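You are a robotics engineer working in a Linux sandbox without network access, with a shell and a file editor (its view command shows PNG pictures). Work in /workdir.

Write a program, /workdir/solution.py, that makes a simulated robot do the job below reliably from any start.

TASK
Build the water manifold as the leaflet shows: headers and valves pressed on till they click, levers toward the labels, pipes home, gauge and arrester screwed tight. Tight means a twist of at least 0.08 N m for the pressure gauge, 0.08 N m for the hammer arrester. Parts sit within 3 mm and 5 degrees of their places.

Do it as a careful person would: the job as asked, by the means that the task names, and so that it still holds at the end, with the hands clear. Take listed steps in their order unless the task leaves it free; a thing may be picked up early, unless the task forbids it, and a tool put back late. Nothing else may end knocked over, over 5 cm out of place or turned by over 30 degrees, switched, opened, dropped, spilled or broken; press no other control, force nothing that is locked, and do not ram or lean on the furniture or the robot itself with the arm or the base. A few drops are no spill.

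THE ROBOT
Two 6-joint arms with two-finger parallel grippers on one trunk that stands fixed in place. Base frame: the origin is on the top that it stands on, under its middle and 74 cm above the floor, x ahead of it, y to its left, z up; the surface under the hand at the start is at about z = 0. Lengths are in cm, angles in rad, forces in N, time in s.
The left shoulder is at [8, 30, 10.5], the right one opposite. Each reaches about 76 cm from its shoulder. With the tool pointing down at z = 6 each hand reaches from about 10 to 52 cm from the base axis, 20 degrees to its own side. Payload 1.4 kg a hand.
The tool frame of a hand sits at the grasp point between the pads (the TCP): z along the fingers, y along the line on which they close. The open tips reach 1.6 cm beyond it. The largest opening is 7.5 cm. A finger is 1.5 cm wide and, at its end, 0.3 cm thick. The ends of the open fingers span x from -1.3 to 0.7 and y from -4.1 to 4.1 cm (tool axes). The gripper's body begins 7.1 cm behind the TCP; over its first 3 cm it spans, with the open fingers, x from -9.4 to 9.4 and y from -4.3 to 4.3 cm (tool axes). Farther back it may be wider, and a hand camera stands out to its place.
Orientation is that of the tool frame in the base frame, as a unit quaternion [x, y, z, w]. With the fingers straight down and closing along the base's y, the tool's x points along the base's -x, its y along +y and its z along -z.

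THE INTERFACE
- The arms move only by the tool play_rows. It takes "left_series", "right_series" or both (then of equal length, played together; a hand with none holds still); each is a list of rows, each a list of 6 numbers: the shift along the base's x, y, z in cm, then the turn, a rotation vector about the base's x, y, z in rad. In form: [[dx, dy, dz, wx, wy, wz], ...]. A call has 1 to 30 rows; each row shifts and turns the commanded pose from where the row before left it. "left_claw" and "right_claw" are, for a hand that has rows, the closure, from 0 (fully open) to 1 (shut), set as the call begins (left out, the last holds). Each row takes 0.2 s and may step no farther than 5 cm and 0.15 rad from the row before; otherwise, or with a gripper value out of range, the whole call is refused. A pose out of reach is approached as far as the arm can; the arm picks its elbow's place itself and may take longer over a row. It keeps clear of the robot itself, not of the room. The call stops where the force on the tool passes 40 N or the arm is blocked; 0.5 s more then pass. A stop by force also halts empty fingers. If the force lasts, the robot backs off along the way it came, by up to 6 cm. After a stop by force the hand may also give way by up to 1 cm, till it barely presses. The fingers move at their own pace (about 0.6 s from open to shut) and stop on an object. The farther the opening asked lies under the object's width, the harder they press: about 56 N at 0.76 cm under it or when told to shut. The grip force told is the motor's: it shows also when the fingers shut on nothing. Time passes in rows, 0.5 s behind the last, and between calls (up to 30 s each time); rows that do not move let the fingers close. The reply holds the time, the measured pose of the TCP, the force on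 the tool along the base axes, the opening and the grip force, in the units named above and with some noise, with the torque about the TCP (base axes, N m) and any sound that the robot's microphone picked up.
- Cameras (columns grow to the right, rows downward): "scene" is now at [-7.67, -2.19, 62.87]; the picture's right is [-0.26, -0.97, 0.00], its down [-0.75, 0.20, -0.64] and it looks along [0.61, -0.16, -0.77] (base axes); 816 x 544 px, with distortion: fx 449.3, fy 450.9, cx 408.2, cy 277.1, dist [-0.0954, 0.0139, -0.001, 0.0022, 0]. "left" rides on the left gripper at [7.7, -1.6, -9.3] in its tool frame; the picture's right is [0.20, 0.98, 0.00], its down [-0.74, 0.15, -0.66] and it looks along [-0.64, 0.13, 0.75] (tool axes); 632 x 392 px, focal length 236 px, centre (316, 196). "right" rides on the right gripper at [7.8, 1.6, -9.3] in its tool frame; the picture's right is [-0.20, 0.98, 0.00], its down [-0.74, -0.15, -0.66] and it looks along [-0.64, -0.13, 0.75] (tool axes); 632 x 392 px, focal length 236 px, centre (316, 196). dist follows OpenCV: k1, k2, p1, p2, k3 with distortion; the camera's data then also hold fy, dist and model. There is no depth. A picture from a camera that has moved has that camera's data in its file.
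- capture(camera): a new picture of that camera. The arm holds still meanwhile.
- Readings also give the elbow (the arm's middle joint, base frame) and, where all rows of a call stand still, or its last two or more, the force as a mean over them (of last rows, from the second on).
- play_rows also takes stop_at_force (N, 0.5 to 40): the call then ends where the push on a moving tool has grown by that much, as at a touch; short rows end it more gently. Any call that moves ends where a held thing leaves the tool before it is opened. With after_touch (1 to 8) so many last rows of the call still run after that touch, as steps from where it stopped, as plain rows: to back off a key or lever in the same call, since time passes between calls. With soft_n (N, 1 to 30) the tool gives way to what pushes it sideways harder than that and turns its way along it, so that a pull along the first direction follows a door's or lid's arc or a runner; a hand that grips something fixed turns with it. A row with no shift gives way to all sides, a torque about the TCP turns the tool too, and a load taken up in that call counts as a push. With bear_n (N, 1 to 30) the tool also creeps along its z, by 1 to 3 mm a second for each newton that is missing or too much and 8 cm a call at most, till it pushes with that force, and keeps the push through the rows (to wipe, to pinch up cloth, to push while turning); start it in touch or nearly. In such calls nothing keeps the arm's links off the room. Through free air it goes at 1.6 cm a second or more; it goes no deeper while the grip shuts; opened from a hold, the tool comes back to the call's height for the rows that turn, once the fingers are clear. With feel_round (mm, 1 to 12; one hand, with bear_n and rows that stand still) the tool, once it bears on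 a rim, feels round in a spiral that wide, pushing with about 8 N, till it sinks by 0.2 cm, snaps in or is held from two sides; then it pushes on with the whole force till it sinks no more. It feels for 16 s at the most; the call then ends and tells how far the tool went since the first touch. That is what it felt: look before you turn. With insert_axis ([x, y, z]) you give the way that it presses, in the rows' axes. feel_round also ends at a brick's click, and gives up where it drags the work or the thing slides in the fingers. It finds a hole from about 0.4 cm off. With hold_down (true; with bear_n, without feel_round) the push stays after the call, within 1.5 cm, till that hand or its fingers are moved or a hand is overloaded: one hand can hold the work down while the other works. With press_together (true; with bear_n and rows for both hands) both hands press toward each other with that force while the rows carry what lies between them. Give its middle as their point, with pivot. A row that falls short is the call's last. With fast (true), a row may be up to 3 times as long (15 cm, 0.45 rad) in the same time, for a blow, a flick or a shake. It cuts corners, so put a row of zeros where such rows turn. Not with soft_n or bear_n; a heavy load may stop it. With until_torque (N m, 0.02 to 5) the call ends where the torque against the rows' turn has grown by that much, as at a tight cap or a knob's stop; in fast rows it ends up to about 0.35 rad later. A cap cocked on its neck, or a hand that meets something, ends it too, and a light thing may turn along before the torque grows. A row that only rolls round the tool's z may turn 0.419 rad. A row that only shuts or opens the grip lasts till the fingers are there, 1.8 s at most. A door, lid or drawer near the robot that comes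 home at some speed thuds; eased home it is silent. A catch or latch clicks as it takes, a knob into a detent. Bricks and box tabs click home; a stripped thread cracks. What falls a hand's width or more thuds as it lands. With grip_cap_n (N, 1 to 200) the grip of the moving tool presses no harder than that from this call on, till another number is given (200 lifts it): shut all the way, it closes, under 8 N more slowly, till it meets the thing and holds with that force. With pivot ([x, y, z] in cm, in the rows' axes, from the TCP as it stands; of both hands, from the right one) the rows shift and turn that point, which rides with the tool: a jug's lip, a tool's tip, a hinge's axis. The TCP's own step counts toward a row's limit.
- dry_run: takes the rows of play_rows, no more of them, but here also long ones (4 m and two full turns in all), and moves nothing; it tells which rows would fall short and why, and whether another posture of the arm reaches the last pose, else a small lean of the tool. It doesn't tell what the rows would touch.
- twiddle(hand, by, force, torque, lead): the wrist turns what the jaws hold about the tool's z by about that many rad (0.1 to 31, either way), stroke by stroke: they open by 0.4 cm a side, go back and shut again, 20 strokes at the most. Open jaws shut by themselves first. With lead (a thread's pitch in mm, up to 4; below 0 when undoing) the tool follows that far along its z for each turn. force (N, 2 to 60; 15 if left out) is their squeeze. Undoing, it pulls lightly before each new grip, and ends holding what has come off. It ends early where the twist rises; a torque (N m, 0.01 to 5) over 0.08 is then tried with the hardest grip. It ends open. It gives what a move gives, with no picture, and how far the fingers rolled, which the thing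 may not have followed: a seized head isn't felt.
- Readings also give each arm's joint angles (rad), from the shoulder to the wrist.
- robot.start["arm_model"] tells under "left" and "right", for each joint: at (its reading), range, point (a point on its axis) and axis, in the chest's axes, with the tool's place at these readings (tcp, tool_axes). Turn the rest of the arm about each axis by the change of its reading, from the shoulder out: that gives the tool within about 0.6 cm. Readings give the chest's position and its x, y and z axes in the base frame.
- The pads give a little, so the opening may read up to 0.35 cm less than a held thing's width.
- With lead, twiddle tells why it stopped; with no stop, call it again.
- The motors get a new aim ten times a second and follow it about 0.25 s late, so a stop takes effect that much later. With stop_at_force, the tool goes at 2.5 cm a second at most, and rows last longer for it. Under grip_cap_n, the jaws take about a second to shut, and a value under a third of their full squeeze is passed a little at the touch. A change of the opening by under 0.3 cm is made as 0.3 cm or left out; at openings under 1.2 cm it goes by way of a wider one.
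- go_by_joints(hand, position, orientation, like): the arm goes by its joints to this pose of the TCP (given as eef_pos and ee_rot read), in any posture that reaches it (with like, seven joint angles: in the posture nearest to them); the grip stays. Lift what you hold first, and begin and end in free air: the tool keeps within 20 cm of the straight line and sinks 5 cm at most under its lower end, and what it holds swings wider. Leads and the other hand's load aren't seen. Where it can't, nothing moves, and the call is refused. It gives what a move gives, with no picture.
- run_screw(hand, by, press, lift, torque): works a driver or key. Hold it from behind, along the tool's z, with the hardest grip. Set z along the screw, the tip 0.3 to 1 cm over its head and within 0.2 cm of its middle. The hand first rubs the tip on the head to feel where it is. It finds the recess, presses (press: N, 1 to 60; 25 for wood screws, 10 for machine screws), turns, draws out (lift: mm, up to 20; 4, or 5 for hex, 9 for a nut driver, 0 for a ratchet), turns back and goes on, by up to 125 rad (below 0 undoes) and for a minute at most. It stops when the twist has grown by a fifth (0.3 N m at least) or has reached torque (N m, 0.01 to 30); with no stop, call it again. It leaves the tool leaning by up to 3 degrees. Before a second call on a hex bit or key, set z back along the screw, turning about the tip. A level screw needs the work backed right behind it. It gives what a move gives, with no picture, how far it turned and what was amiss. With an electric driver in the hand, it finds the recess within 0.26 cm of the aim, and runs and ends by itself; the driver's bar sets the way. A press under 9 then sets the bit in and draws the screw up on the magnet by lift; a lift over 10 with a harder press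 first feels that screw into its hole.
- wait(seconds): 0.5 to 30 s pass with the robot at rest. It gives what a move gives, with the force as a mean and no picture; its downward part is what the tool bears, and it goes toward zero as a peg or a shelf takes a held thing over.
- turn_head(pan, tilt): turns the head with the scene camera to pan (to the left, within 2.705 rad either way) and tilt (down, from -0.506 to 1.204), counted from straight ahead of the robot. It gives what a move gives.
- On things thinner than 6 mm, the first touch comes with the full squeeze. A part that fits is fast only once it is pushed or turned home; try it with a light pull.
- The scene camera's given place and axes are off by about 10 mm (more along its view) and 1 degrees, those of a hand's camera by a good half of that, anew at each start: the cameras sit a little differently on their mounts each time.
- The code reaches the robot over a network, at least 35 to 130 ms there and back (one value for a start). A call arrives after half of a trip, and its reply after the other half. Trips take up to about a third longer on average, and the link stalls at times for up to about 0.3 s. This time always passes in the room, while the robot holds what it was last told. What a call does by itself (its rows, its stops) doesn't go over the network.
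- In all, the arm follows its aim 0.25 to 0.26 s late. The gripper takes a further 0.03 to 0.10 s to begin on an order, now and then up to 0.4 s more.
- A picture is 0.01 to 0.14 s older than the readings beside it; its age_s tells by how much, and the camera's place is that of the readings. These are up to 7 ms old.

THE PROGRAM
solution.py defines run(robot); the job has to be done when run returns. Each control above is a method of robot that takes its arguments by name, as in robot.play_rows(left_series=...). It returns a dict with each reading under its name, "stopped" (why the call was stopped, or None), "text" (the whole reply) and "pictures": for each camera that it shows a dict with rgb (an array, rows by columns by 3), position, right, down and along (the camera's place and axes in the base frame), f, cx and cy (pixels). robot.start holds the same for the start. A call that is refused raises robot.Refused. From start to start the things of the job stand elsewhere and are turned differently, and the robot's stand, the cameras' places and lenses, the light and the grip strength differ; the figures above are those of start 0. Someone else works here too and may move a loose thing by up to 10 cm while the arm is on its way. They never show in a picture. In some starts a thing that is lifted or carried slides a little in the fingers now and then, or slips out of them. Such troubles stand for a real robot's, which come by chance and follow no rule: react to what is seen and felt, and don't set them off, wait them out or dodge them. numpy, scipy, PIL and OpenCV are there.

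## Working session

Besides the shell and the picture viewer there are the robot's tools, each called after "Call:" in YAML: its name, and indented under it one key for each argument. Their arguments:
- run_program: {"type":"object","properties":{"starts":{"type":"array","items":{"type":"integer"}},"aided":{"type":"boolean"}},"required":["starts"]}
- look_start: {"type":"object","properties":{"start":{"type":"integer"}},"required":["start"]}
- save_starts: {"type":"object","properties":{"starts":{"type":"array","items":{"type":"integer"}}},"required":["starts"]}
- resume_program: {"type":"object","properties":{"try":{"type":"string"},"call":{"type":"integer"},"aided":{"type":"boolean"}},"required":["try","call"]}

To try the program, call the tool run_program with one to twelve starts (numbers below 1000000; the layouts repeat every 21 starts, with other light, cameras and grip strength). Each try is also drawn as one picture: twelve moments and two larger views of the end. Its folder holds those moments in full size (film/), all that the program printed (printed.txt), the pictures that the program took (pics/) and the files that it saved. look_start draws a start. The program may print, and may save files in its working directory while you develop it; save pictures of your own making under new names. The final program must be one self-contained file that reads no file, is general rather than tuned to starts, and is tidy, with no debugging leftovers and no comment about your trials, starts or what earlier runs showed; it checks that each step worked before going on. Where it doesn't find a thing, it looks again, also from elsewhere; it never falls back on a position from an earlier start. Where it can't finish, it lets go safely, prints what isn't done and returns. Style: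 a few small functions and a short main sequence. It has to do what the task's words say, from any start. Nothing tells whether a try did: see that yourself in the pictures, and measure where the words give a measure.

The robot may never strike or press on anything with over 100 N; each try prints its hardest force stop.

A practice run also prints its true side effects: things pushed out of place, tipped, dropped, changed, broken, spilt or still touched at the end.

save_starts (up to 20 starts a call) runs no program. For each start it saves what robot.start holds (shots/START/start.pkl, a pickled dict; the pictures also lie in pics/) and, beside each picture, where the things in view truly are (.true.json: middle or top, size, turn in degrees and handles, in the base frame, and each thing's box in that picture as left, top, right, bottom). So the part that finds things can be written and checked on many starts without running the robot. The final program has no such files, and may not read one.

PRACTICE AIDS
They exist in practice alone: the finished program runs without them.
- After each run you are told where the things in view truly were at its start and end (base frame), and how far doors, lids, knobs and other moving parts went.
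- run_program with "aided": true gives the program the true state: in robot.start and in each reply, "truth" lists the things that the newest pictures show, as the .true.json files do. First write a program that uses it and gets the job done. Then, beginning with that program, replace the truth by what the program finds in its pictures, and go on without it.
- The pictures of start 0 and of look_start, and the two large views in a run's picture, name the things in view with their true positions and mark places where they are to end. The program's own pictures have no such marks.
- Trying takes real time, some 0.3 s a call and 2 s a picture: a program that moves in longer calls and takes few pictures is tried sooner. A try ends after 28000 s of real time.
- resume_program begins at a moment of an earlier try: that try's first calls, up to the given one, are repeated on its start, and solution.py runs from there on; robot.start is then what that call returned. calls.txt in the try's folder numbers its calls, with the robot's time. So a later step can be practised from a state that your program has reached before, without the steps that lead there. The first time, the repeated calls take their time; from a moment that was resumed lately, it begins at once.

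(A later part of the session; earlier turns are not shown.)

```bash
cd /workdir; cat src/50_arm.py src/55_seats.py src/60_bench.py
```

```text
# ---------------------------------------------------------------- the arms

OPEN = 7.5
BAND = np.array([0.0075, 0.0186, 0.018, 0.0185, 0.017, 0.0125])  # how far friction lets each joint trail its aim
STIFFNESS = np.array([8000, 8000, 8000, 1000, 1000, 1000])  # N cm a rad
PARKED = {"left": np.array([-0.55, 0.0, 1.75, 1.35, np.pi / 2, 0]), "right": np.array([-1.65, 0.35, 1.4, 1.35, np.pi / 2, 0])}


class Setback(Exception):
    """A step didn't work out."""


class Arm:
    """One arm. Postures q are joint angles as they are read; poses are true ones, as far as they are known."""

    def __init__(self, robot, hand):
        self.robot, self.hand = robot, hand
        self.base, self.bias = HERE, np.zeros(6)
        self.tare = 1.0  # what the arm's own weight adds, in N at the tool; sag is the rest of it, in each joint
        self.hold(None)
        self.clicked, self.shunned = False, []  # shunned are postures in which something went wrong
        self.note(robot.start)
        self.told_mount = self.mount = inv(self.told) @ View(robot.start["pictures"][hand]).T
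        self.relax()

    def listen(self, reply):
        heard = [line for line in reply["text"].splitlines() if line.startswith("heard")]
        self.clicked |= any("snap" in line or "click" in line for line in heard)
        return reply

    def note(self, reply):
        self.reply, self.width = self.listen(reply), reply[self.hand + "_width"]
        self.told = pose(Rotation.from_quat(reply[self.hand + "_ee_rot"]).as_matrix(), reply[self.hand + "_eef_pos"])

    @property
    def q(self):
        return inverse(self.hand, self.told)

    @property
    def pose(self):
        return self.pose_at(self.q)

    def pose_at(self, q):
        return self.base @ forward(self.hand, q + self.bias)

    def posture_for(self, T):
        return inverse(self.hand, inv(self.base) @ T) - self.bias

    def load(self, T):
        """What the hand holds, as a scene, with the tool at a pose."""
        return [(self.held.kind.body, T @ self.held.T)] if self.held else []

    def shape(self, q, first_link=0):
        """The arm in a posture as a scene: the hand, what it holds, and the links from first_link on."""
        T, joints = links(self.hand, q + self.bias)
        T, joints = self.base @ T, apply(self.base, [joints[0] - 7 * EZ, *joints])
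        bones = [(body, frame(a, b - a, np.cross(b - a, (1, 2, 0.1)))) for body, a, b in zip(LINKS, joints, joints[1:])]
        return [(hand_body(round(self.width, 1)), T), *self.load(T), *bones[first_link:]]

    def capture(self):
        """A picture from the hand's camera, placed in the tool's frame."""
        view = View(self.listen(self.robot.capture(camera=self.hand))["pictures"][self.hand])
        self.told, view.T = view.T @ inv(self.told_mount), self.mount
        return view

    def lead(self, q, point=(0, 0, 0)):
        """How far its aim must lead each of the soft joints to hold up one newton at a point of the tool's frame."""
        heights = forward(self.hand, q + 1e-4 * np.eye(7, 6))[:, 2] @ np.r_[point, 1]
        return (heights[:6] - heights[6]) / 1e-4 / STIFFNESS

    def band(self, q):
        """How far friction lets the joints trail their aims in a posture; it grows with the load on them."""
        load = 0.17 * self.held.kind.weight * abs(self.lead(q)) if self.held else np.zeros(6)
        return BAND + (0, max(0.0193 * np.sin(q[1]), -0.006) + load[1], load[2], 0, 0, 0)

    def aim_for(self, q, push=0.0):
        """The command that keeps the arm in a posture, bearing its load and pushing down with a force."""
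        load = self.held.kind.weight * self.lead(q, self.held.place) if self.held else 0
        aim = q + load + (self.tare - push) * self.lead(q) + self.sag
        return forward(self.hand, np.clip(aim, Q_LOW + 0.01, Q_HIGH - 0.01))

    def relax(self):
        """Aims the arm afresh at where it is, so that it presses on nothing."""
        self.aim = self.aim_for(self.q)
        try:
            self.note(self.robot.go_by_joints(hand=self.hand, position=self.aim[:3, 3].tolist(),
                                              orientation=Rotation.from_matrix(self.aim[:3, :3]).as_quat().tolist()))
        except self.robot.Refused:
            self.aim = self.told

    def rows(self, rows, **options):
        """Plays rows; returns why they were stopped, if they were."""
        self.note(self.robot.play_rows(**{self.hand + "_series": np.asarray(rows, float).tolist()}, **options))
        return self.reply["stopped"]

    def play(self, postures, push=0.0):
        """Aims at these postures one after the other."""
        aims = [self.aim_for(q, push) for q in postures]
        while aims:
            rows = []
            while aims and len(rows) < 30:
                step = step_between(self.aim, aims[0])
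                count = 1 + int(max(norm(step[:3]) / 4.8, norm(step[3:]) / 0.145))
                rows.append(step / count)
                self.aim = aims.pop(0) if count == 1 else pose(rot(rows[-1][3:]) @ self.aim[:3, :3], self.aim[:3, 3] + rows[-1][:3])
            stopped = self.rows(rows)
            if stopped or "out of reach" in self.reply["text"]:
                self.relax()
            if stopped:
                raise Setback(stopped)

    def follow(self, route, pace=1.0, push=0.0):
        """Goes smoothly through the postures of a route, leading each joint by its friction."""
        route = np.array([self.q, *np.clip(route, Q_LOW + 0.02, Q_HIGH - 0.02)])
        lengths = np.r_[0, np.cumsum(abs(np.diff(route, axis=0) * (1.2, 1.2, 1, 0.8, 0.8, 0.7)).max(1) + 1e-6)]
        count = 3 + int(lengths[-1] / (0.075 * pace))
        at = lengths[-1] * (1 - np.cos(np.pi * np.arange(count + 1) / count)) / 2
        path = np.column_stack([np.interp(at, lengths, joint) for joint in route.T])
        way = np.diff(path, axis=0) / np.diff(at)[:, None] * min(lengths[-1], 0.2)
        self.play([q + 0.95 * self.band(q) * np.tanh(v / 0.006) for q, v in zip(path[1:], way)], push)

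    def slide(self, T):
        """Goes to a pose along a straight line, as far as that is within reach."""
        here = self.pose
        step = step_between(here, T)
        self.follow([self.posture_for(pose(rot(k * step[3:]) @ here[:3, :3], here[:3, 3] + k * step[:3]))
                     for k in (0.2, 0.4, 0.6, 0.8, 1)], 0.6)

    def settle(self, T, free=True, shake=1.5, swings=7, push=0.0):
        """Gets to a near pose exactly: a dying tremble frees the joints from their friction. In free air, what it
        still misses by is put down to the arm's weight."""
        goal = self.posture_for(T)
        if leeway(goal) < -0.05:
            raise Setback("out of reach")
        band = self.band(goal)
        tremble = np.outer(np.linspace(shake, 0.85, swings) * (-1) ** np.arange(swings), 1.15 * band * (1, 1, -1, 1, 1, 1))
        self.play([*(goal + np.repeat(tremble, 2, 0)), goal], push)
        miss, lead = goal - self.q, self.lead(goal)
        if free and abs(miss).max() < 0.05 and "out of reach" not in self.reply["text"]:
            extra = 0.5 * (miss / band ** 2) @ lead / ((lead / band ** 2) @ lead)
            self.tare = np.clip(self.tare + extra, -1, 3.5)
            self.sag = np.clip(self.sag + 0.7 * miss - extra * lead, -0.04, 0.04)

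    def lower(self, T, push=0.0):
        """Goes down to a pose at which it may touch something; returns by how much it misses."""
        self.slide(backed(T, 0.2))
        for _ in range(3):
            self.settle(T, False, 1.15, 4, push)
            if norm((self.pose - T)[:3, 3]) < 0.2:
                break
        return norm((self.pose - T)[:3, 3])

    def jiggle(self, poses):
        """Goes slowly through near poses, trembling a different way at each, so that a part finds its hole."""
        aims, signs = [], hadamard(8)[:, 1:7]
        for k, q in enumerate(self.posture_for(np.array(poses))):
            aims += 2 * [q + 1.25 * self.band(q) * signs[k // 2 % 8] * (-1) ** k]
        self.play([*aims, q])

    def arrive(self, T):
        """Settles at a pose in free air, again if it misses; most exactly along the line on which the fingers close."""
        for within in (0.22, 0.25, 0.3, 0.35, 0.45):
            self.settle(T, True, 1.2, 4)
            if norm((inv(T) @ self.pose)[:3, 3] * (0.7, 1, 0.6)) < within:
                return
        raise Setback("the %s hand doesn't get to its place" % self.hand)

    def hold(self, part, grip=None):
        """Notes what the fingers hold: a Part with its pose in the tool's frame. anchor is that pose before any slip."""
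        self.held, self.anchor, self.grip, self.sag = part, part and part.T, grip, np.zeros(6)

    def set_width(self, width, **options):
        self.rows([np.zeros(6)], **{self.hand + "_claw": float(np.clip(1 - width / OPEN, 0, 1))}, **options)


def backed(T, distance):
    """Tool poses drawn back upward, square to the line on which the fingers close."""
    up, back = EZ - T[..., 2:3, 1] * T[..., :3, 1], np.array(T)
    back[..., :3, 3] += distance * up / norm(up, axis=-1, keepdims=True)
    return back


def calibrate(arm, sightings):
    """Fits the joints' offsets, the arm's stand and its camera's mount to pictures of the plate."""
    def errors(x):
        base, mount = shift(x[6:9]) @ turn(x[9:12], (30, -10, 0)), arm.finger_mount @ shift(x[12:15]) @ turn(x[15:])
        off = [s.weight @ step_between(s.plate, base @ forward(arm.hand, s.q + x[:6]) @ mount @ s.seen) for s in sightings]
        return np.concatenate([x / spread, *off]), base, mount

    spread = np.r_[[0.04] * 6, 1, 1, 0.3, 0.004, 0.004, 0.015, [0.08] * 3, [0.006] * 3]
    x = least_squares(lambda x: errors(x)[0], np.zeros(18), x_scale=spread, loss="soft_l1", f_scale=2).x
    arm.bias, (_, arm.base, arm.mount) = x[:6], errors(x)


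# ---------------------------------------------------------------- the job, in the leaflet's order

NUT_SEAT, VALVE_SEAT, PIPE_SEAT = 3.3, 3.38, 8.05
# How far above its seat each family meets the rim, and under which height it has entered for sure.
ENTRY = {"header": (2.6, 1.55), "gauge": (1.0, 0.7), "arrester": (1.05, 0.68), "valve": (2.25, 1.8), "pipe": (2.1, 1.35)}


def outlet(kind, row, number, height):
    return Part(kind, shift((row, FIRST_OUTLET - PITCH * number, height)))


STEPS = [[outlet(HOT, HOT_ROW, 0, 0), outlet(COLD, COLD_ROW, 0, 0)],
         [Part(ARRESTER, shift((HOT_ROW, FIRST_OUTLET + stud_at(2), NUT_SEAT))),
          Part(GAUGE, shift((COLD_ROW, FIRST_OUTLET + stud_at(4), NUT_SEAT)))],
         [outlet(RED_VALVE, HOT_ROW, k, VALVE_SEAT) for k in range(2)],
         [outlet(BLUE_VALVE, COLD_ROW, k, VALVE_SEAT) for k in range(4)],
         [*(outlet(RED_PIPE, HOT_ROW, k, PIPE_SEAT) for k in range(2)),
          *(outlet(BLUE_PIPE, COLD_ROW, k, PIPE_SEAT) for k in range(3)), outlet(WHITE_PIPE, COLD_ROW, 3, PIPE_SEAT)]]
SEATS = [seat for step in STEPS for seat in step]


# ---------------------------------------------------------------- the bench

KINDS = (COLD, HOT, GAUGE, ARRESTER, BLUE_VALVE, RED_VALVE, BLUE_PIPE, RED_PIPE, WHITE_PIPE)
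TABLE = Body([(WOOD, box((0, 58), (-65, 45), (-3, 0)))])


class Bench:
    """The robot, and what is known of the things before it."""

    def __init__(self, robot):
        self.robot, self.arms = robot, [Arm(robot, hand) for hand in SIDE]
        self.plate, self.built = None, PLATE.body
        self.mounted, self.loose = [], []
        self.looks = []  # the postures and spots of the close looks since the last grip
        self.vacated = []  # places from which parts had to be taken away
        self.slack = {}  # nuts that are on their studs but not tight, and how far each has been turned

    def fixed(self):
        return [(body, self.plate) for body in (*FIXTURES, PLATE.body)] + [(p.kind.body, self.plate @ p.T) for p in self.mounted]

    def add(self, part):
        """Notes a part as mounted; its pose is in the plate's frame. Plate, headers and valves are the landmark."""
        self.mounted.append(part)
        self.built = joined([p for p in self.mounted if not p.kind.round])

    def done(self, seat):
        return seat in self.mounted and seat not in self.slack

    def needs(self, kind):
        return sum(seat.kind is kind and seat not in self.mounted for seat in SEATS)

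    def misses(self, kind):
        return sum(part.kind is kind for part in self.loose) < self.needs(kind)

    def before_landmark(self):
        return [(p.kind.body, self.plate @ p.T) for p in self.mounted if p.kind.round] + [
            (p.kind.body, p.T) for p in self.loose]

    def things(self, without=None):
        return self.fixed() + [(part.kind.body, part.T) for part in self.loose if part is not without]

    def obstacles(self, arm):
        """All that an arm may run into."""
        other = self.arms[arm is self.arms[0]]
        return self.things() + other.shape(other.q) + TRUNK

    def without(self, parts):
        """The bench as it would be without some of the loose parts."""
        other = copy(self)
        other.loose = [part for part in self.loose if part not in parts]
        return other

    def ground(self, pts):
        """The height of the table, board or plate under points."""
        x, y, _ = abs(apply(inv(self.plate), pts)).T
        return np.select([(x < 10) & (y < 18), (x < 17.5) & (y < 44)], [PLATE_TOP, BOARD_TOP], 0.0)

    def on_table(self, pts):
        x, y, _ = apply(inv(self.plate), pts).T
        return (x > -36) & (x < 36) & (abs(y) < 58)


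def joined(parts):
    return Body(PLATE.body.solids + [(colour, apply(p.T, pts)) for p in parts for colour, pts in p.kind.body.solids])


def head_picture(bench):
    return View(bench.robot.capture(camera="scene")["pictures"]["scene"])


def find_plate(bench):
    """Finds the mounting plate, turning the head if need be. It lies level, which the picture is put right by."""
    for pan in (None, 0.0, -0.6, 0.6):
        if pan is not None:
            bench.robot.turn_head(pan=pan, tilt=0.9)
        view = head_picture(bench).balance([(TABLE, HERE)])
        arms = [piece for arm in bench.arms for piece in arm.shape(arm.q)]
        rough = suspects(view, [PLATE], arms, lambda p: 0 * p[:, 0] + PLATE_TOP - 0.4, lambda p: TABLE.gap(p) < 4, 3)
        for part in sorted((f.part for f in weigh(view, rough, arms)), key=lambda p: -p.match)[:1]:
            seen = fit(view, PLATE.body, part.T, arms, (2, 2, 2, 0.03, 0.03, 0.1))
            if seen.match > 0.6:
                eye = view.T[:3, 3]
                T = turn(np.cross(seen.T[:3, 2], EZ), eye) @ seen.T
                bench.plate = frame(np.r_[T[:2, 3], PLATE_TOP], EZ, T[:3, 0])
                return
    raise Setback("the mounting plate can't be found")


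def head_view(bench):
    """A picture from the head, placed by the plate in it, and the arms that are in the way."""
    arms = [piece for arm in bench.arms for piece in arm.shape(arm.q)]
    view = head_picture(bench).balance(bench.fixed() + arms)
    seen = track(view, bench.built, bench.plate, arms + bench.before_landmark(), (1.5, 1.5, 1.5, 0.03, 0.03, 0.03))
    if seen.match > 0.45:
        view.T = bench.plate @ inv(seen.T) @ view.T
    return view, arms


def hand_view(bench, arm):
    """A picture from a hand, placed by the arm's pose, and the fingers and load that are in the way."""
    view = arm.capture()
    view.T = arm.pose @ arm.mount
    hand = [(finger_body(round(arm.width, 2)), arm.pose)] + arm.load(arm.pose)
    return view.balance(bench.things() + hand), hand


def update(bench, view, hidden, region, lost=None):
    """Brings the list of loose parts up to date with a picture, within a region. Pipes are looked for in their rack
    and where they were last seen, unless their kind is the lost one."""
    blockers = bench.fixed() + hidden
    racked = [Part(kind, bench.plate @ shift(hole)) for kind in KINDS if kind.family == "pipe" for hole in RACK_HOLES]
    hints = [part for part in bench.loose + racked if in_sight(view, part, blockers) > 0.5]
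    unseen = [part for part in bench.loose if part not in hints]
    others = blockers + [(part.kind.body, part.T) for part in unseen]
    kinds = [kind for kind in KINDS if bench.needs(kind) and (kind.family != "pipe" or kind is lost)]
    found = recognise(view, hints + suspects(view, kinds, others, bench.ground, bench.on_table), others)
    found = [replace(part, T=grounded(bench, view, part)) for part in found if bench.needs(part.kind) and region(part.place)
             and in_sight(view, part, blockers) > 0.4 and not any(overlap(part, other) for other in unseen)]

    def gone(part):
        return region(part.place) and in_sight(view, part, blockers) > 0.7 and (
            norm(part.place - view.T[:3, 3]) < 27 or colour_match(view, part, blockers).agreement < 0.3)

    bench.loose = found + [part for part in bench.loose if not any(overlap(part, new) for new in found) and not gone(part)]
    return found


def grounded(bench, view, part):
    """A part's pose, moved along the line of sight until it touches what it rests on."""
    corners, ray = apply(part.T, part.kind.body.verts), unit(part.place - view.T[:3, 3])
    height = (corners[:, 2] - bench.ground(corners + 0.15 * (part.place - corners))).min()
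    return shift(ray * height / max(-ray[2], 0.5)) @ part.T if abs(height) < 0.7 else part.T


def in_sight(view, part, blockers):
    """The share of a part that a picture should show."""
    pts = apply(part.T, core_points(part.kind)[0])
    uv = view.project(pts)
    return np.mean(view.inside(uv) & (view.cast(blockers, uv)[0] > apply(inv(view.T), pts)[:, 2] - 0.5))


# ---------------------------------------------------------------- getting about

LEANS = [np.zeros(3)] + [tilt * DEG * rot(k * 45 * DEG * EZ)[0] for tilt in (20, 40, 55) for k in range(8)]
ATTITUDES = np.array([rot(lean) @ rot(k * 30 * DEG * EZ) @ DOWN for lean in LEANS for k in range(12)])


def room(arm, q, obstacles, enough):
    return clearance(arm.shape(q, 2), obstacles, enough)


def raised(arm, q, height):
    """A posture like q with the hand higher up; it draws back and leans out where it has to."""
    T = arm.pose_at(q)
    inward = unit(np.r_[6, -30 * SIDE[arm.hand], T[2, 3]] - T[:3, 3])
    postures = arm.posture_for(np.array([shift(height * EZ + back * inward) @ T for back in range(0, 30, 2)]))
    postures = postures[postures[:, 2] > FORE_BEND + 0.4]
    return np.clip(postures[0], Q_LOW + 0.05, Q_HIGH - 0.05) if len(postures) else q


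def shortfall(arm, route, obstacles, limit):
    """By how much a route comes closer to things than it should; near its ends it may come closer."""
    steps = [np.linspace(a, b, 2 + int(abs(b - a).max() / 0.06))[1:] for a, b in zip(route, route[1:])]
    postures, worst = np.vstack(steps), 0.0
    ends = [(q, room(arm, q, obstacles, 2.5)) for q in (route[0], route[-1])]
    for q in postures[np.argsort(abs(np.arange(len(postures)) - len(postures) / 2))]:
        need = min(2.5, *(gap - 0.4 + 7 * abs(q - end).max() for end, gap in ends))
        worst = max(worst, need - room(arm, q, obstacles, need))
        if worst >= limit:
            break
    return worst


def travel(bench, arm, goal):
    """Takes an arm to a posture along the lowest route that is clear."""
    def climb(q, height):
        return [q, *(raised(arm, q, step) for step in range(height, 0, -6)[::-1])]

    obstacles, best, least = bench.obstacles(arm), None, 1.5
    for a, b in ((0, 0), (4, 4), (0, 7), (7, 0), (8, 8), (13, 5), (5, 13), (13, 13), (19, 19), (26, 26)):
        route = climb(arm.q, a) + climb(goal, b)[::-1]
        short = shortfall(arm, route, obstacles, least)
        if short < least:
            best, least = route, short
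        if least < 0.01:
            break
    arm.shunned.append(goal)
    if best is None:
        raise Setback("no clear way for the %s arm" % arm.hand)
    arm.follow(best[1:])
    if abs(arm.q - goal).max() > 0.06:
        arm.relax()
        arm.follow([goal])
    arm.shunned.pop()


def park(bench, arm):
    if abs(arm.q - PARKED[arm.hand]).max() > 0.1:
        travel(bench, arm, PARKED[arm.hand])


def viewpoints(arm, target, offset):
    """Postures that have a target at an offset in the tool's frame, with how far from upright the camera sees it."""
    poses = pose(ATTITUDES, target) @ inv(shift(offset))
    postures, eyes = arm.posture_for(poses), (poses @ arm.mount)[:, :3, 3] - target
    ok = leeway(postures) > 0.1
    return postures[ok], np.arccos(eyes[ok, 2] / norm(eyes[ok], axis=1))


def learn_mount(bench, arm):
    """Finds how the hand's camera really sits, from the open fingers in its picture."""
    view, fingers = arm.capture(), Body(finger_body(round(arm.width, 2)).solids[:6])
    view.balance([(body, inv(arm.pose) @ T) for body, T in bench.fixed()] + [(fingers, HERE)])
    palm = [(Body(finger_body(round(arm.width, 2)).solids[6:]), HERE)]
    fits = [fit(view, fingers, HERE, palm, (1, 1, 1, 0.005, 0.005, 0.005), (16, 10, 6, 4, 3, 2, 2), start=shift(p))
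            for p in ((0, 0, 0), (0.6, 0, -0.6), (-0.6, 0, 0.6), (0, 0, -1))]
    best = max(fits, key=lambda f: f.match)
    arm.finger_mount = arm.mount = inv(best.T) @ arm.mount
    return best.match


def learn_arm(bench, arm, count=7):
    """Looks at the plate from several postures to learn where the hand really is."""
    targets = apply(bench.plate, [(-3, y - 5 * SIDE[arm.hand], 0) for y in (-5, 5)])
    postures = np.vstack([q[slant < 60 * DEG] for q, slant in (viewpoints(arm, p, (-1, 0, 16)) for p in targets)])
    postures = postures[(leeway(postures) > 0.2) & (abs(postures[:, 5]) < 1.6)]
    obstacles, sightings, tried = bench.obstacles(arm), [], []
    while len(sightings) < count:
        if len(tried) > 2 * count or not len(postures):
            raise Setback("the %s hand's camera can't make out the plate" % arm.hand)
        novelty = np.min([norm((postures - q) * (2, 2, 2, 1, 1, 0.5), axis=1) for q in tried], 0) if tried else 0
        k = np.argmax(novelty - 0.15 * norm(postures - arm.q, axis=1))
        goal, postures = postures[k], np.delete(postures, k, 0)
        if room(arm, goal, obstacles, 4.5) < 4.5:
            continue
        tried.append(goal)
        try:
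            travel(bench, arm, goal)
        except Setback:
            continue
        view, hand = hand_view(bench, arm)
        others = hand + bench.before_landmark()
        rough = track(view, bench.built, bench.plate, others, (3, 3, 3, 0.1, 0.1, 0.1), 50 if len(sightings) < 3 else 20)
        seen = fit(view, bench.built, rough.T, others, (3, 3, 3, 0.1, 0.1, 0.1), pivot=bench.plate[:3, 3])
        if seen.match > 0.55 and seen.count > 100:
            doubt = np.linalg.inv(seen.info + 1e-3 * np.eye(6)) + np.diag([0.12] * 3 + [0.006] * 3) ** 2
            sightings.append(SimpleNamespace(q=arm.q, plate=bench.plate, seen=inv(view.T) @ seen.T,
                                             weight=np.linalg.inv(np.linalg.cholesky(doubt))))
            calibrate(arm, sightings)
```

```bash
cd /workdir; cat src/70_plan.py src/90_main.py
```

```text
# ---------------------------------------------------------------- choosing grips

LIFT, PLAY = 4.0, 0.3  # how far above a grip the hand starts; the least play between an open finger and a part
EYE = np.array([7.7, 0, -9.3])  # about where a hand's camera sits
SPINS = np.array([turn(k * 30 * DEG * EZ) for k in range(12)])


class Relief:
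    """A scene as seen from above: at each level, how far each cell is from anything that reaches higher."""
    CORNER, CELL, SIZE = np.array([-8, -76, -0.15], np.float32), np.float32([0.2, 0.2, 0.15]), np.array([380, 680, 150])

    def __init__(self, scene):
        self.heights = np.zeros(self.SIZE[:2], np.float32)
        for body, T in scene:
            corners = self.cells(apply(T, body.verts))
            patch = tuple(slice(lo, hi + 1) for lo, hi in zip(corners.min(0)[:2], corners.max(0)[:2]))
            xy = self.CORNER[:2] + self.CELL[:2] * (np.moveaxis(np.mgrid[patch], 0, -1).reshape(-1, 2) + 0.5)
            eye = np.r_[xy.mean(0), 3000]
            far, _ = body.cast(apply(inv(T), eye), (np.c_[xy, 0 * xy[:, 0]] - eye) / 3000 @ T[:3, :3])
            self.heights[patch] = np.maximum(self.heights[patch], (3000 - far).reshape(self.heights[patch].shape))
        levels = self.CORNER[2] + self.CELL[2] * (np.arange(self.SIZE[2]) + 0.2)
        self.free = np.stack([np.float16(np.minimum(cv2.distanceTransform(np.uint8(self.heights < z), cv2.DIST_L2, 5), 50))
                              for z in levels], -1)

    def cells(self, pts):
        return np.clip((np.float32(pts) - self.CORNER) / self.CELL, 0, self.SIZE - 1).astype(np.int32)

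    def room(self, pts):
        """How far these points could move sideways before meeting something."""
        return (self.free[tuple(np.moveaxis(self.cells(pts), -1, 0))] - 0.5) * self.CELL[0]


def handles(kind):
    """Where a kind may be gripped: middle, closing line, width, cost, and whether it can be fitted by that grip."""
    def line(bearing):
        return rot(bearing * DEG * EZ)[:, 0]

    if kind.family == "header":
        outlets, middle = (4, -8.6) if kind is COLD else (2, -3.2)
        along = np.arange(0, 1 - PITCH * outlets, -PITCH / 2)
        return [*(((0, y, 1.6), EX, 2.8, 0.15 * abs(y - middle), abs(y - middle) < 3.5) for y in along),
                *(((0, y, 1.6), EZ, 2.8, 0.5 + 0.15 * abs(y - middle), False) for y in along[1::2]),
                *(((0, y, 4.6), EY, 1.56, 0.5 + 0.15 * abs(y - middle), False) for y in along[::2])]
    if kind.family == "valve":
        return [((0, 0, 5.4), EY, 2.32, 0, True), ((0, 0, 3.4), EZ, 6.8, 2.5, False),
                *(((0, 0, 5.4), line(b), 2.32, 0.5, False) for b in (60, 120)),
                *(((0, 0, z), line(b), 2.32, cost, False) for z, cost in ((0.7, 1.5), (1.5, 0.8)) for b in (13, 50, 90, 130, 167)),
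                *(((-0.53, -0.01 * b, z), line(b), 3.42, cost + abs(b) / 20 - 0.5, False) for b in (-25, -10, 10, 25)
                  for z, cost in ((3.0, 0.4), (3.9, 0), (4.9, 0), (5.9, 0.8)))]
    return {"gauge": [((0, 0, 3.5), EY, 5.0, 0, True), ((0, 0, 0.65), EY, 1.95, 0.6, False), ((0, 1.5, 3.5), EZ, 2.2, 1, False)],
            "arrester": [((0, 0, z), EY, 2.48, cost, z > 4) for z, cost in ((3.2, 0.4), (4.8, 0), (6.6, 0.1))],
            "pipe": [((0, 0, z), EY, 1.6, cost, z > 5) for z, cost in ((4, 0.2), (5.6, 0), (7.4, 0.1))]}[kind.family]


@lru_cache(None)
def hand_points(width):
    """Points all over a hand, closest together at the fingertips."""
    body = hand_body(round(width + 2 * PLAY, 2))
    grid = np.mgrid[-9:9.1:1.8, -5.4:5.5:1.8, -6.5:-15:-1.8].reshape(3, -1).T
    kept = [*body.verts[:48]]
    for p in np.vstack([body.verts, body.wire, grid[body.gap(grid) < 0]]):
        if norm(np.array(kept) - p, axis=1).min() > 0.8 - 0.12 * p[2]:
            kept.append(p)
    return np.float32(np.unique(kept, axis=0))


@dataclass
class Grip:
    """A way to hold a part: the tool's pose in the part's frame, and the handle's middle and width."""
    T: np.ndarray
    middle: tuple
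    width: float
    cost: float
    fits: bool


@lru_cache(None)
def grips(kind):
    """All the grips on a kind, in one list for each width."""
    found = {}
    for (middle, line, width, cost, fits), flip, lean, (depth, extra) in product(
            handles(kind), (1, -1), range(-180, 180, 9), ((-0.4, 0), (0.3, 0.3), (0.7, 0.5), (1.05, 1.2))):
        y = flip * line
        z = rot(lean * DEG * y) @ (EX if line is EZ else -EZ)
        T = frame(middle - depth * z, z, np.cross(y, z))
        poorly_seen = kind.family in ("pipe", "arrester") and not 25 * DEG < angle(T[:3, :3] @ EYE, EZ) < 66 * DEG
        if kind.body.gap(apply(T, hand_points(width)), 0.2).min() > 0.12:
            grip = Grip(T, middle, width, cost + extra + 1.5 * poorly_seen, fits and abs(lean) <= 45)
            found.setdefault(width, []).append(grip)
    return list(found.values())


def placed(poses, pts):
    return pts @ np.float32(poses[:, :3, :3].transpose(0, 2, 1)) + np.float32(poses[:, None, :3, 3])


@lru_cache(999)
def handy_grips(kind, group, up):
    """Which grips of a group come from above and slide onto the part freely, when 'up' in its frame points up;
    and which of these wouldn't if the hand were a little off."""
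    def free(tools):
        ok = np.arange(len(tools))
        for height in (0.8, 1.7, 2.8, LIFT):
            pts = placed(inv(R) @ backed(tools[ok], height), hand_points(some[0].width))
            ok = ok[kind.body.gap(pts.reshape(-1, 3), 0.2).reshape(pts.shape[:2]).min(1) > 0.1]
        return np.isin(np.arange(len(tools)), ok)

    some, R = grips(kind)[group], inv(frame((0, 0, 0), up, np.array([0.3, 0.5, 0.1])))
    tools = R @ np.array([grip.T for grip in some])
    handy = np.nonzero((tools[:, 2, 2] < -np.cos(64 * DEG)) & (abs(tools[:, 2, 1]) < 0.6))[0]
    handy = handy[free(tools[handy])]
    return handy, ~(free(tools[handy] @ shift(0.5 * EX)) & free(tools[handy] @ shift(-0.5 * EX)))


def same_poses(part):
    """The poses that a part can't be told apart in."""
    flips = [HERE, turn(np.pi * EX, part.kind.body.mid)] if part.kind.family == "pipe" else [HERE]
    return [part.T @ flip @ spin for flip in flips for spin in (SPINS if part.kind.round else [HERE])]


def resting_places(bench, relief, part, makeshifts):
    """Poses, with their costs, in which a part may be put down: on free and level spots. As a last resort it may be
    let go of just above such a spot, in one of the makeshift (turn, height) ways."""
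    spots = apply(bench.plate, [(x, y, 0) for x in (-22, -13.7, -7, -1.5, 4, 10) for y in range(-40, 51, 5)])
    spots[:, 2] = bench.ground(spots)
    costs = 0.15 * np.maximum(8 - relief.room(spots + EZ), 0) + 0.01 * norm(spots - part.place, axis=1)
    costs += 0.02 * norm(spots - apply(bench.plate, (-12, -4, 0)), axis=1)
    costs += sum(3 * (norm((spots - place)[:, :2], axis=1) < 8) for place in bench.vacated)
    rests = [(R, 0, 0.5 * (R is not UPRIGHT)) for R in part.kind.rests if not any(R is shaky for shaky in SHAKY)]
    rests += [(pose(R), height, 70 + 10 * height) for R, height in makeshifts]
    body, found, used = part.kind.body, [], []
    for k in np.argsort(costs):
        if len(found) < 66 * max(len(rests), 3) and sum(norm(spots[k] - spot) < 9 for spot in used) < 2:
            before = len(found)
            for (R, height, extra), spin in product(rests, SPINS):
                foot = np.r_[apply(R, body.mid)[:2], apply(R, body.verts)[:, 2].min() - height]
                T = shift(spots[k]) @ spin @ shift(-foot) @ R
                pts = apply(T, body.wire[::7]) * (1, 1, 0) + (spots[k, 2] + 0.3) * EZ
                if relief.room(pts).min() > 1.5 and (bench.ground(pts + 0.1 * (pts - spots[k])) == spots[k, 2]).all():
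                    found.append((T, costs[k] + extra))
            used += [spots[k]] * (len(found) > before)
    return found


def elbow_room(arm, postures, hand):
    """How far a hand's points keep from its own upper arm and the stand, as the robot itself reckons it."""
    tools, (shoulder, elbow, *_) = links(arm.hand, postures)
    pts, along = placed(tools, hand), (elbow - shoulder)[:, None] / UPPER
    t = np.clip(((pts - shoulder[:, None]) * along).sum(2), 0, UPPER)
    upper = norm(pts - shoulder[:, None] - t[..., None] * along, axis=2) - np.interp(t, (1, 5), (5.0, 4.0))
    stand = [body.gap(pts.reshape(-1, 3), 0).reshape(t.shape) - 1 for body, _ in TRUNK[1:3]]
    return np.min([upper, *stand], (0, 2))


def grip_costs(arm, relief, tools, width, least_leeway):
    """What each of these tool poses costs an arm, and how much wider than the part the fingers may open there."""
    cost, slack = np.full(len(tools), np.inf), np.zeros(len(tools))
    at, above = arm.posture_for(tools), arm.posture_for(backed(tools, LIFT))
    spare = np.minimum(leeway(at), leeway(above) + 0.03)
    ok = np.nonzero((spare > least_leeway) & (tools[:, 2, 2] < -np.cos(64 * DEG)) & (abs(tools[:, 2, 1]) < 0.6))[0]
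    wrist = apply(arm.base, np.stack(links(arm.hand, at[ok] + arm.bias)[1][2:], 1))
    ok, hand = ok[relief.room(wrist - 5.2 * EZ).min(1) > 4.7], hand_points(width)
    margin = np.clip(-0.08 * hand[:, 2], 0, 0.7)
    for some in (slice(None, None, 7), slice(None)):
        room = (relief.room(placed(tools[ok], hand[some]) - margin[some, None] * np.float32(EZ)) - margin[some]).min(1)
        ok, room = ok[room > 0.1], room[room > 0.1]
    reach = norm(tools[ok, :2, 3] - (6, -30 * SIDE[arm.hand]), axis=1)
    cramp, near = np.zeros(len(ok)), reach < 25
    cramp[near] = np.maximum(3 - elbow_room(arm, at[ok][near], hand), 0)
    stretch = np.maximum(reach - 50, 0) / 4 + 8 * np.maximum(FORE_BEND + 0.7 - above[ok, 2], 0)
    slack[ok] = 2 * PLAY + np.clip(room - PLAY, 0, 1.4)
    cost[ok] = (5 * np.maximum(0.25 - spare[ok], 0) + stretch + 0.5 * cramp ** 2 + 99 * (cramp > 3.8)
                + 1 / np.minimum(room + PLAY, 2) + sum(np.maximum(2 - 4 * norm(above[ok] - q, axis=1), 0) for q in arm.shunned))
    cost += 0.6 * (np.arccos(np.clip(-tools[:, 2, 2], -1, 1)) / (45 * DEG)) ** 2 + 3 * tools[:, 2, 1] ** 2
    return np.where(cost < 99, cost, np.inf), slack


def plan(bench, part, seat, holder=None):
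    """The first move of the best way to get a part to its seat, by as many as three grips; None if there is none.
    With no seat it ends at a resting place. With a holder it begins with that arm's grip, and ends wherever it can."""
    kind, relief = part.kind, Relief(bench.things(part)[1:] + TRUNK)
    starts = [part.T] if holder else same_poses(part)
    ends = same_poses(Part(kind, bench.plate @ seat.T))[:len(SPINS)] if seat else []
    makeshifts = [(part.T[:3, :3], 0.2), (part.T[:3, :3], 1)] if holder or not seat else []
    makeshifts += [(DOWN @ holder.held.T[:3, :3], 2)] if holder else []
    places = [(T, 0) for T in starts] + resting_places(bench, relief, part, makeshifts) + [(T, 0) for T in ends]
    number = np.arange(len(places))
    is_start, is_end = number < len(starts), number >= len(places) - len(ends)
    groups = [(arm, some, k) for arm in bench.arms for k, some in enumerate(grips(kind))]
    groups += [(holder, [replace(holder.grip, T=inv(holder.held.T))], None)] if holder else []
    ways, tables = [(arm, grip) for arm, some, _ in groups for grip in some], []
    for arm, some, k in groups:
        tools, table = np.array([grip.T for grip in some]), np.full((2, len(places), len(some)), np.inf, np.float32)
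        for p, (T, extra) in enumerate(places):
            handy, snug = ([0], 0) if k is None else handy_grips(kind, k, tuple(T[2, :3].round(2)))
            least = (0.07 if is_start[p] or is_end[p] else 0.15) / (2 if k is None else 1)
            table[:, p, handy] = grip_costs(arm, relief, shift(-0.25 * is_end[p] * EZ) @ T @ tools[handy], some[0].width, least)
            table[0, p, handy] += extra / 2 + snug
        tables.append(table)
    cost, slack = np.concatenate(tables, 2)
    cost += [grip.cost / 2 for _, grip in ways]
    cost[np.ix_(is_end, [not grip.fits for _, grip in ways])] = np.inf
    cost[is_start] = np.where(cost[is_start] < 13, cost[is_start], np.inf)
    if holder:
        cost[0], cost[0, -1] = np.inf, 0
    moves = cheapest_moves(cost, is_start, np.where(is_end, 0, np.where(is_start | bool(seat and not holder), np.inf, 50)))
    for a, g, b in moves:
        arm, grip = ways[g]
        width, release = np.minimum(grip.width + slack[[a, b], g], OPEN).tolist()
        return SimpleNamespace(arm=arm, grip=grip, start=places[a][0], goal=places[b][0], final=is_end[b], width=width,
                               release=release, cost=cost[a, g], steps=len(moves))


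def cheapest_moves(cost, is_start, finish):
    """The cheapest chain of (place, grip, next place); cost has a row for each place, and finish is the cost of ending there."""
    onward, tables = finish, []
    for _ in range(3):
        by_grip = (cost[np.isfinite(onward)] + onward[np.isfinite(onward), None]).min(0)
        tables.append((onward, by_grip))
        from_place = (cost + by_grip).min(1) + 2
        onward = np.where(is_start, np.inf, np.minimum(finish, from_place))
    place, moves = np.argmin(np.where(is_start, from_place, np.inf)), []
    left = from_place[place] if is_start[place] else np.inf
    while left < finish[place]:
        onward, by_grip = tables.pop()
        grip = np.argmin(cost[place] + by_grip)
        moves.append((place, grip, np.argmin(cost[:, grip] + onward)))
        place = moves[-1][2]
        left = onward[place]
    return moves


def shoves(bench, part):
    """The ways to push a part along with the shut fingertips, as (cost, arm, first tool pose, direction, length)."""
    before, after = (Relief(bench.things(skipped)[1:] + TRUNK) for skipped in (None, part))
    pts = apply(part.T, part.kind.body.wire[::7])
    for arm, spin, height in product(bench.arms, SPINS, (0.9, 1.4)):
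        way = (bench.plate @ spin)[:3, 0]
        behind = part.place + (((pts - part.place) @ way).min() - 1.5) * way
        tools = pose(ATTITUDES, np.r_[behind[:2], pts[:, 2].min() + height]) @ shift(-1.6 * EZ)
        cost = grip_costs(arm, before, shift(-0.35 * EZ) @ tools, 0, 0.1)[0]
        for length in range(3, 24, 2):
            cost = np.maximum(cost, grip_costs(arm, after, shift(length * way - 0.35 * EZ) @ tools, 0, 0.1)[0])
            moved = pts + (length - 1) * way + 0.3 * EZ
            if np.isinf(cost.min()) or after.room(moved).min() < 0 or not bench.on_table(moved + 5 * way).all():
                break
            yield cost.min() + height + 0.1 * abs(length - 7), arm, tools[cost.argmin()], way, length


# ---------------------------------------------------------------- the job

def make_room(bench, part, seat):
    """Sets aside what keeps a part from its seat: a neighbour, or else the awkwardly lying part itself."""
    def distance(other):
        return other.kind.body.gap(apply(inv(other.T), [part.place, apply(bench.plate, seat.place)]), 0).min()

    near = sorted((other for other in bench.loose if other is not part and distance(other) < 18), key=distance)[:4]
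    if not plan(bench.without(near), part, seat):
        near = []
    culprits = [other for other in near if plan(bench.without([other]), part, seat)] or near
    for other in [*culprits, part]:
        if not (other.sure or seen_enough(bench, other)):
            return inspect(bench, other.place)
        move = plan(bench, other, None)
        if move:
            bench.vacated.append(other.place)
            return pick(bench, other, move)
    if not any(shove(bench, other) for other in [part, *culprits]):
        part.sure, bench.looks = False, bench.looks[-2:]
        for arm in bench.arms:
            arm.shunned.clear()
        raise Setback("the %s can't be gripped" % part.kind.name)


def seen_enough(bench, part):
    return sum(norm(spot - part.place) < 4 for _, spot in bench.looks) >= 3


def fetch(bench, seats):
    """Picks up a part for one of the seats, or does what must come first: finding it, looking closer, making room."""
    missing = [kind for kind in seats if bench.misses(kind)]
    parts = [part for kind in seats for part in sorted(bench.loose[::-1], key=lambda p: not p.sure) if part.kind is kind]
    for part in parts:
        if not (part.sure or seen_enough(bench, part)):
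            return inspect(bench, part.place, part.kind if part.kind in missing else None)
        move = plan(bench, part, seats[part.kind])
        if move:
            return pick(bench, part, move)
    if parts:
        return make_room(bench, parts[0], seats[parts[0].kind])
    survey(bench, missing[0])
    search(bench, missing)


def deliver(bench, arm, seat):
    """Fits the held part or puts it down; if it has slipped out, finds it again."""
    kind, place = arm.held.kind, apply(arm.pose, arm.held.place)
    arm.set_width(0)
    if arm.width < 0.8:
        LOG("DROPPED", place)
        let_go(arm, OPEN)
        return search(bench, [kind], place)
    if not look_at_load(bench, arm)[-1]:
        arm.grip = replace(arm.grip, fits=False)
    move = plan(bench, Part(kind, arm.pose @ arm.held.T), seat, arm)
    if not move:
        arm.shunned.clear()
        raise Setback("no place for the %s" % kind.name)
    return fit_on(bench, arm, move, seat) if move.final else put_down(bench, arm, move)


def advance(bench, step):
    """Does the next thing toward finishing a step of the leaflet; with no step, toward emptying the hands."""
    seats = {}
    for seat in step:
        if seat not in bench.mounted:
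            seats.setdefault(seat.kind, seat)
    for arm in bench.arms:
        if arm.held:
            return deliver(bench, arm, seats.get(arm.held.kind))
    if step:
        return screw_tight(bench, next(iter(bench.slack))) if bench.slack else fetch(bench, seats)


def keep_at(bench, action, finished, tries):
    """Repeats an action, whatever the setbacks, until the work is finished."""
    trouble = "it takes too many tries"
    for _ in range(tries):
        if finished():
            return
        try:
            action()
        except (Setback, bench.robot.Refused) as setback:
            LOG("SETBACK", setback)
            trouble = setback
    if not finished():
        raise Setback(trouble)


def prepare(bench):
    """Finds the plate and the parts, and learns where the hands and their cameras really are."""
    find_plate(bench)
    update(bench, *head_view(bench), anywhere)
    for arm in bench.arms:
        learn_mount(bench, arm)
    survey(bench)
    for arm in bench.arms:
        take_turn(bench, arm)
        learn_arm(bench, arm)
    search(bench, KINDS)


def stand_clear(bench):
    """Puts down whatever is still held, and takes the hands away from the work."""
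    def clear():
        return not any(arm.held or abs(arm.q - PARKED[arm.hand]).max() > 0.1 for arm in bench.arms)

    def withdraw():
        advance(bench, [])
        for arm in bench.arms:
            park(bench, arm)

    keep_at(bench, withdraw, clear, 4)


def run(robot):
    bench = Bench(robot)
    try:
        try:
            prepare(bench)
            for step in STEPS:
                keep_at(bench, lambda: advance(bench, step), lambda: all(map(bench.done, step)), 16 * len(step))
        finally:
            if bench.plate is not None:
                stand_clear(bench)
    except (Setback, robot.Refused) as trouble:
        print("Stopped:", trouble)
    left = [seat.kind.name for seat in SEATS if not bench.done(seat)]
    print("Not done: " + ", ".join(left) if left else "The manifold is built.")
```

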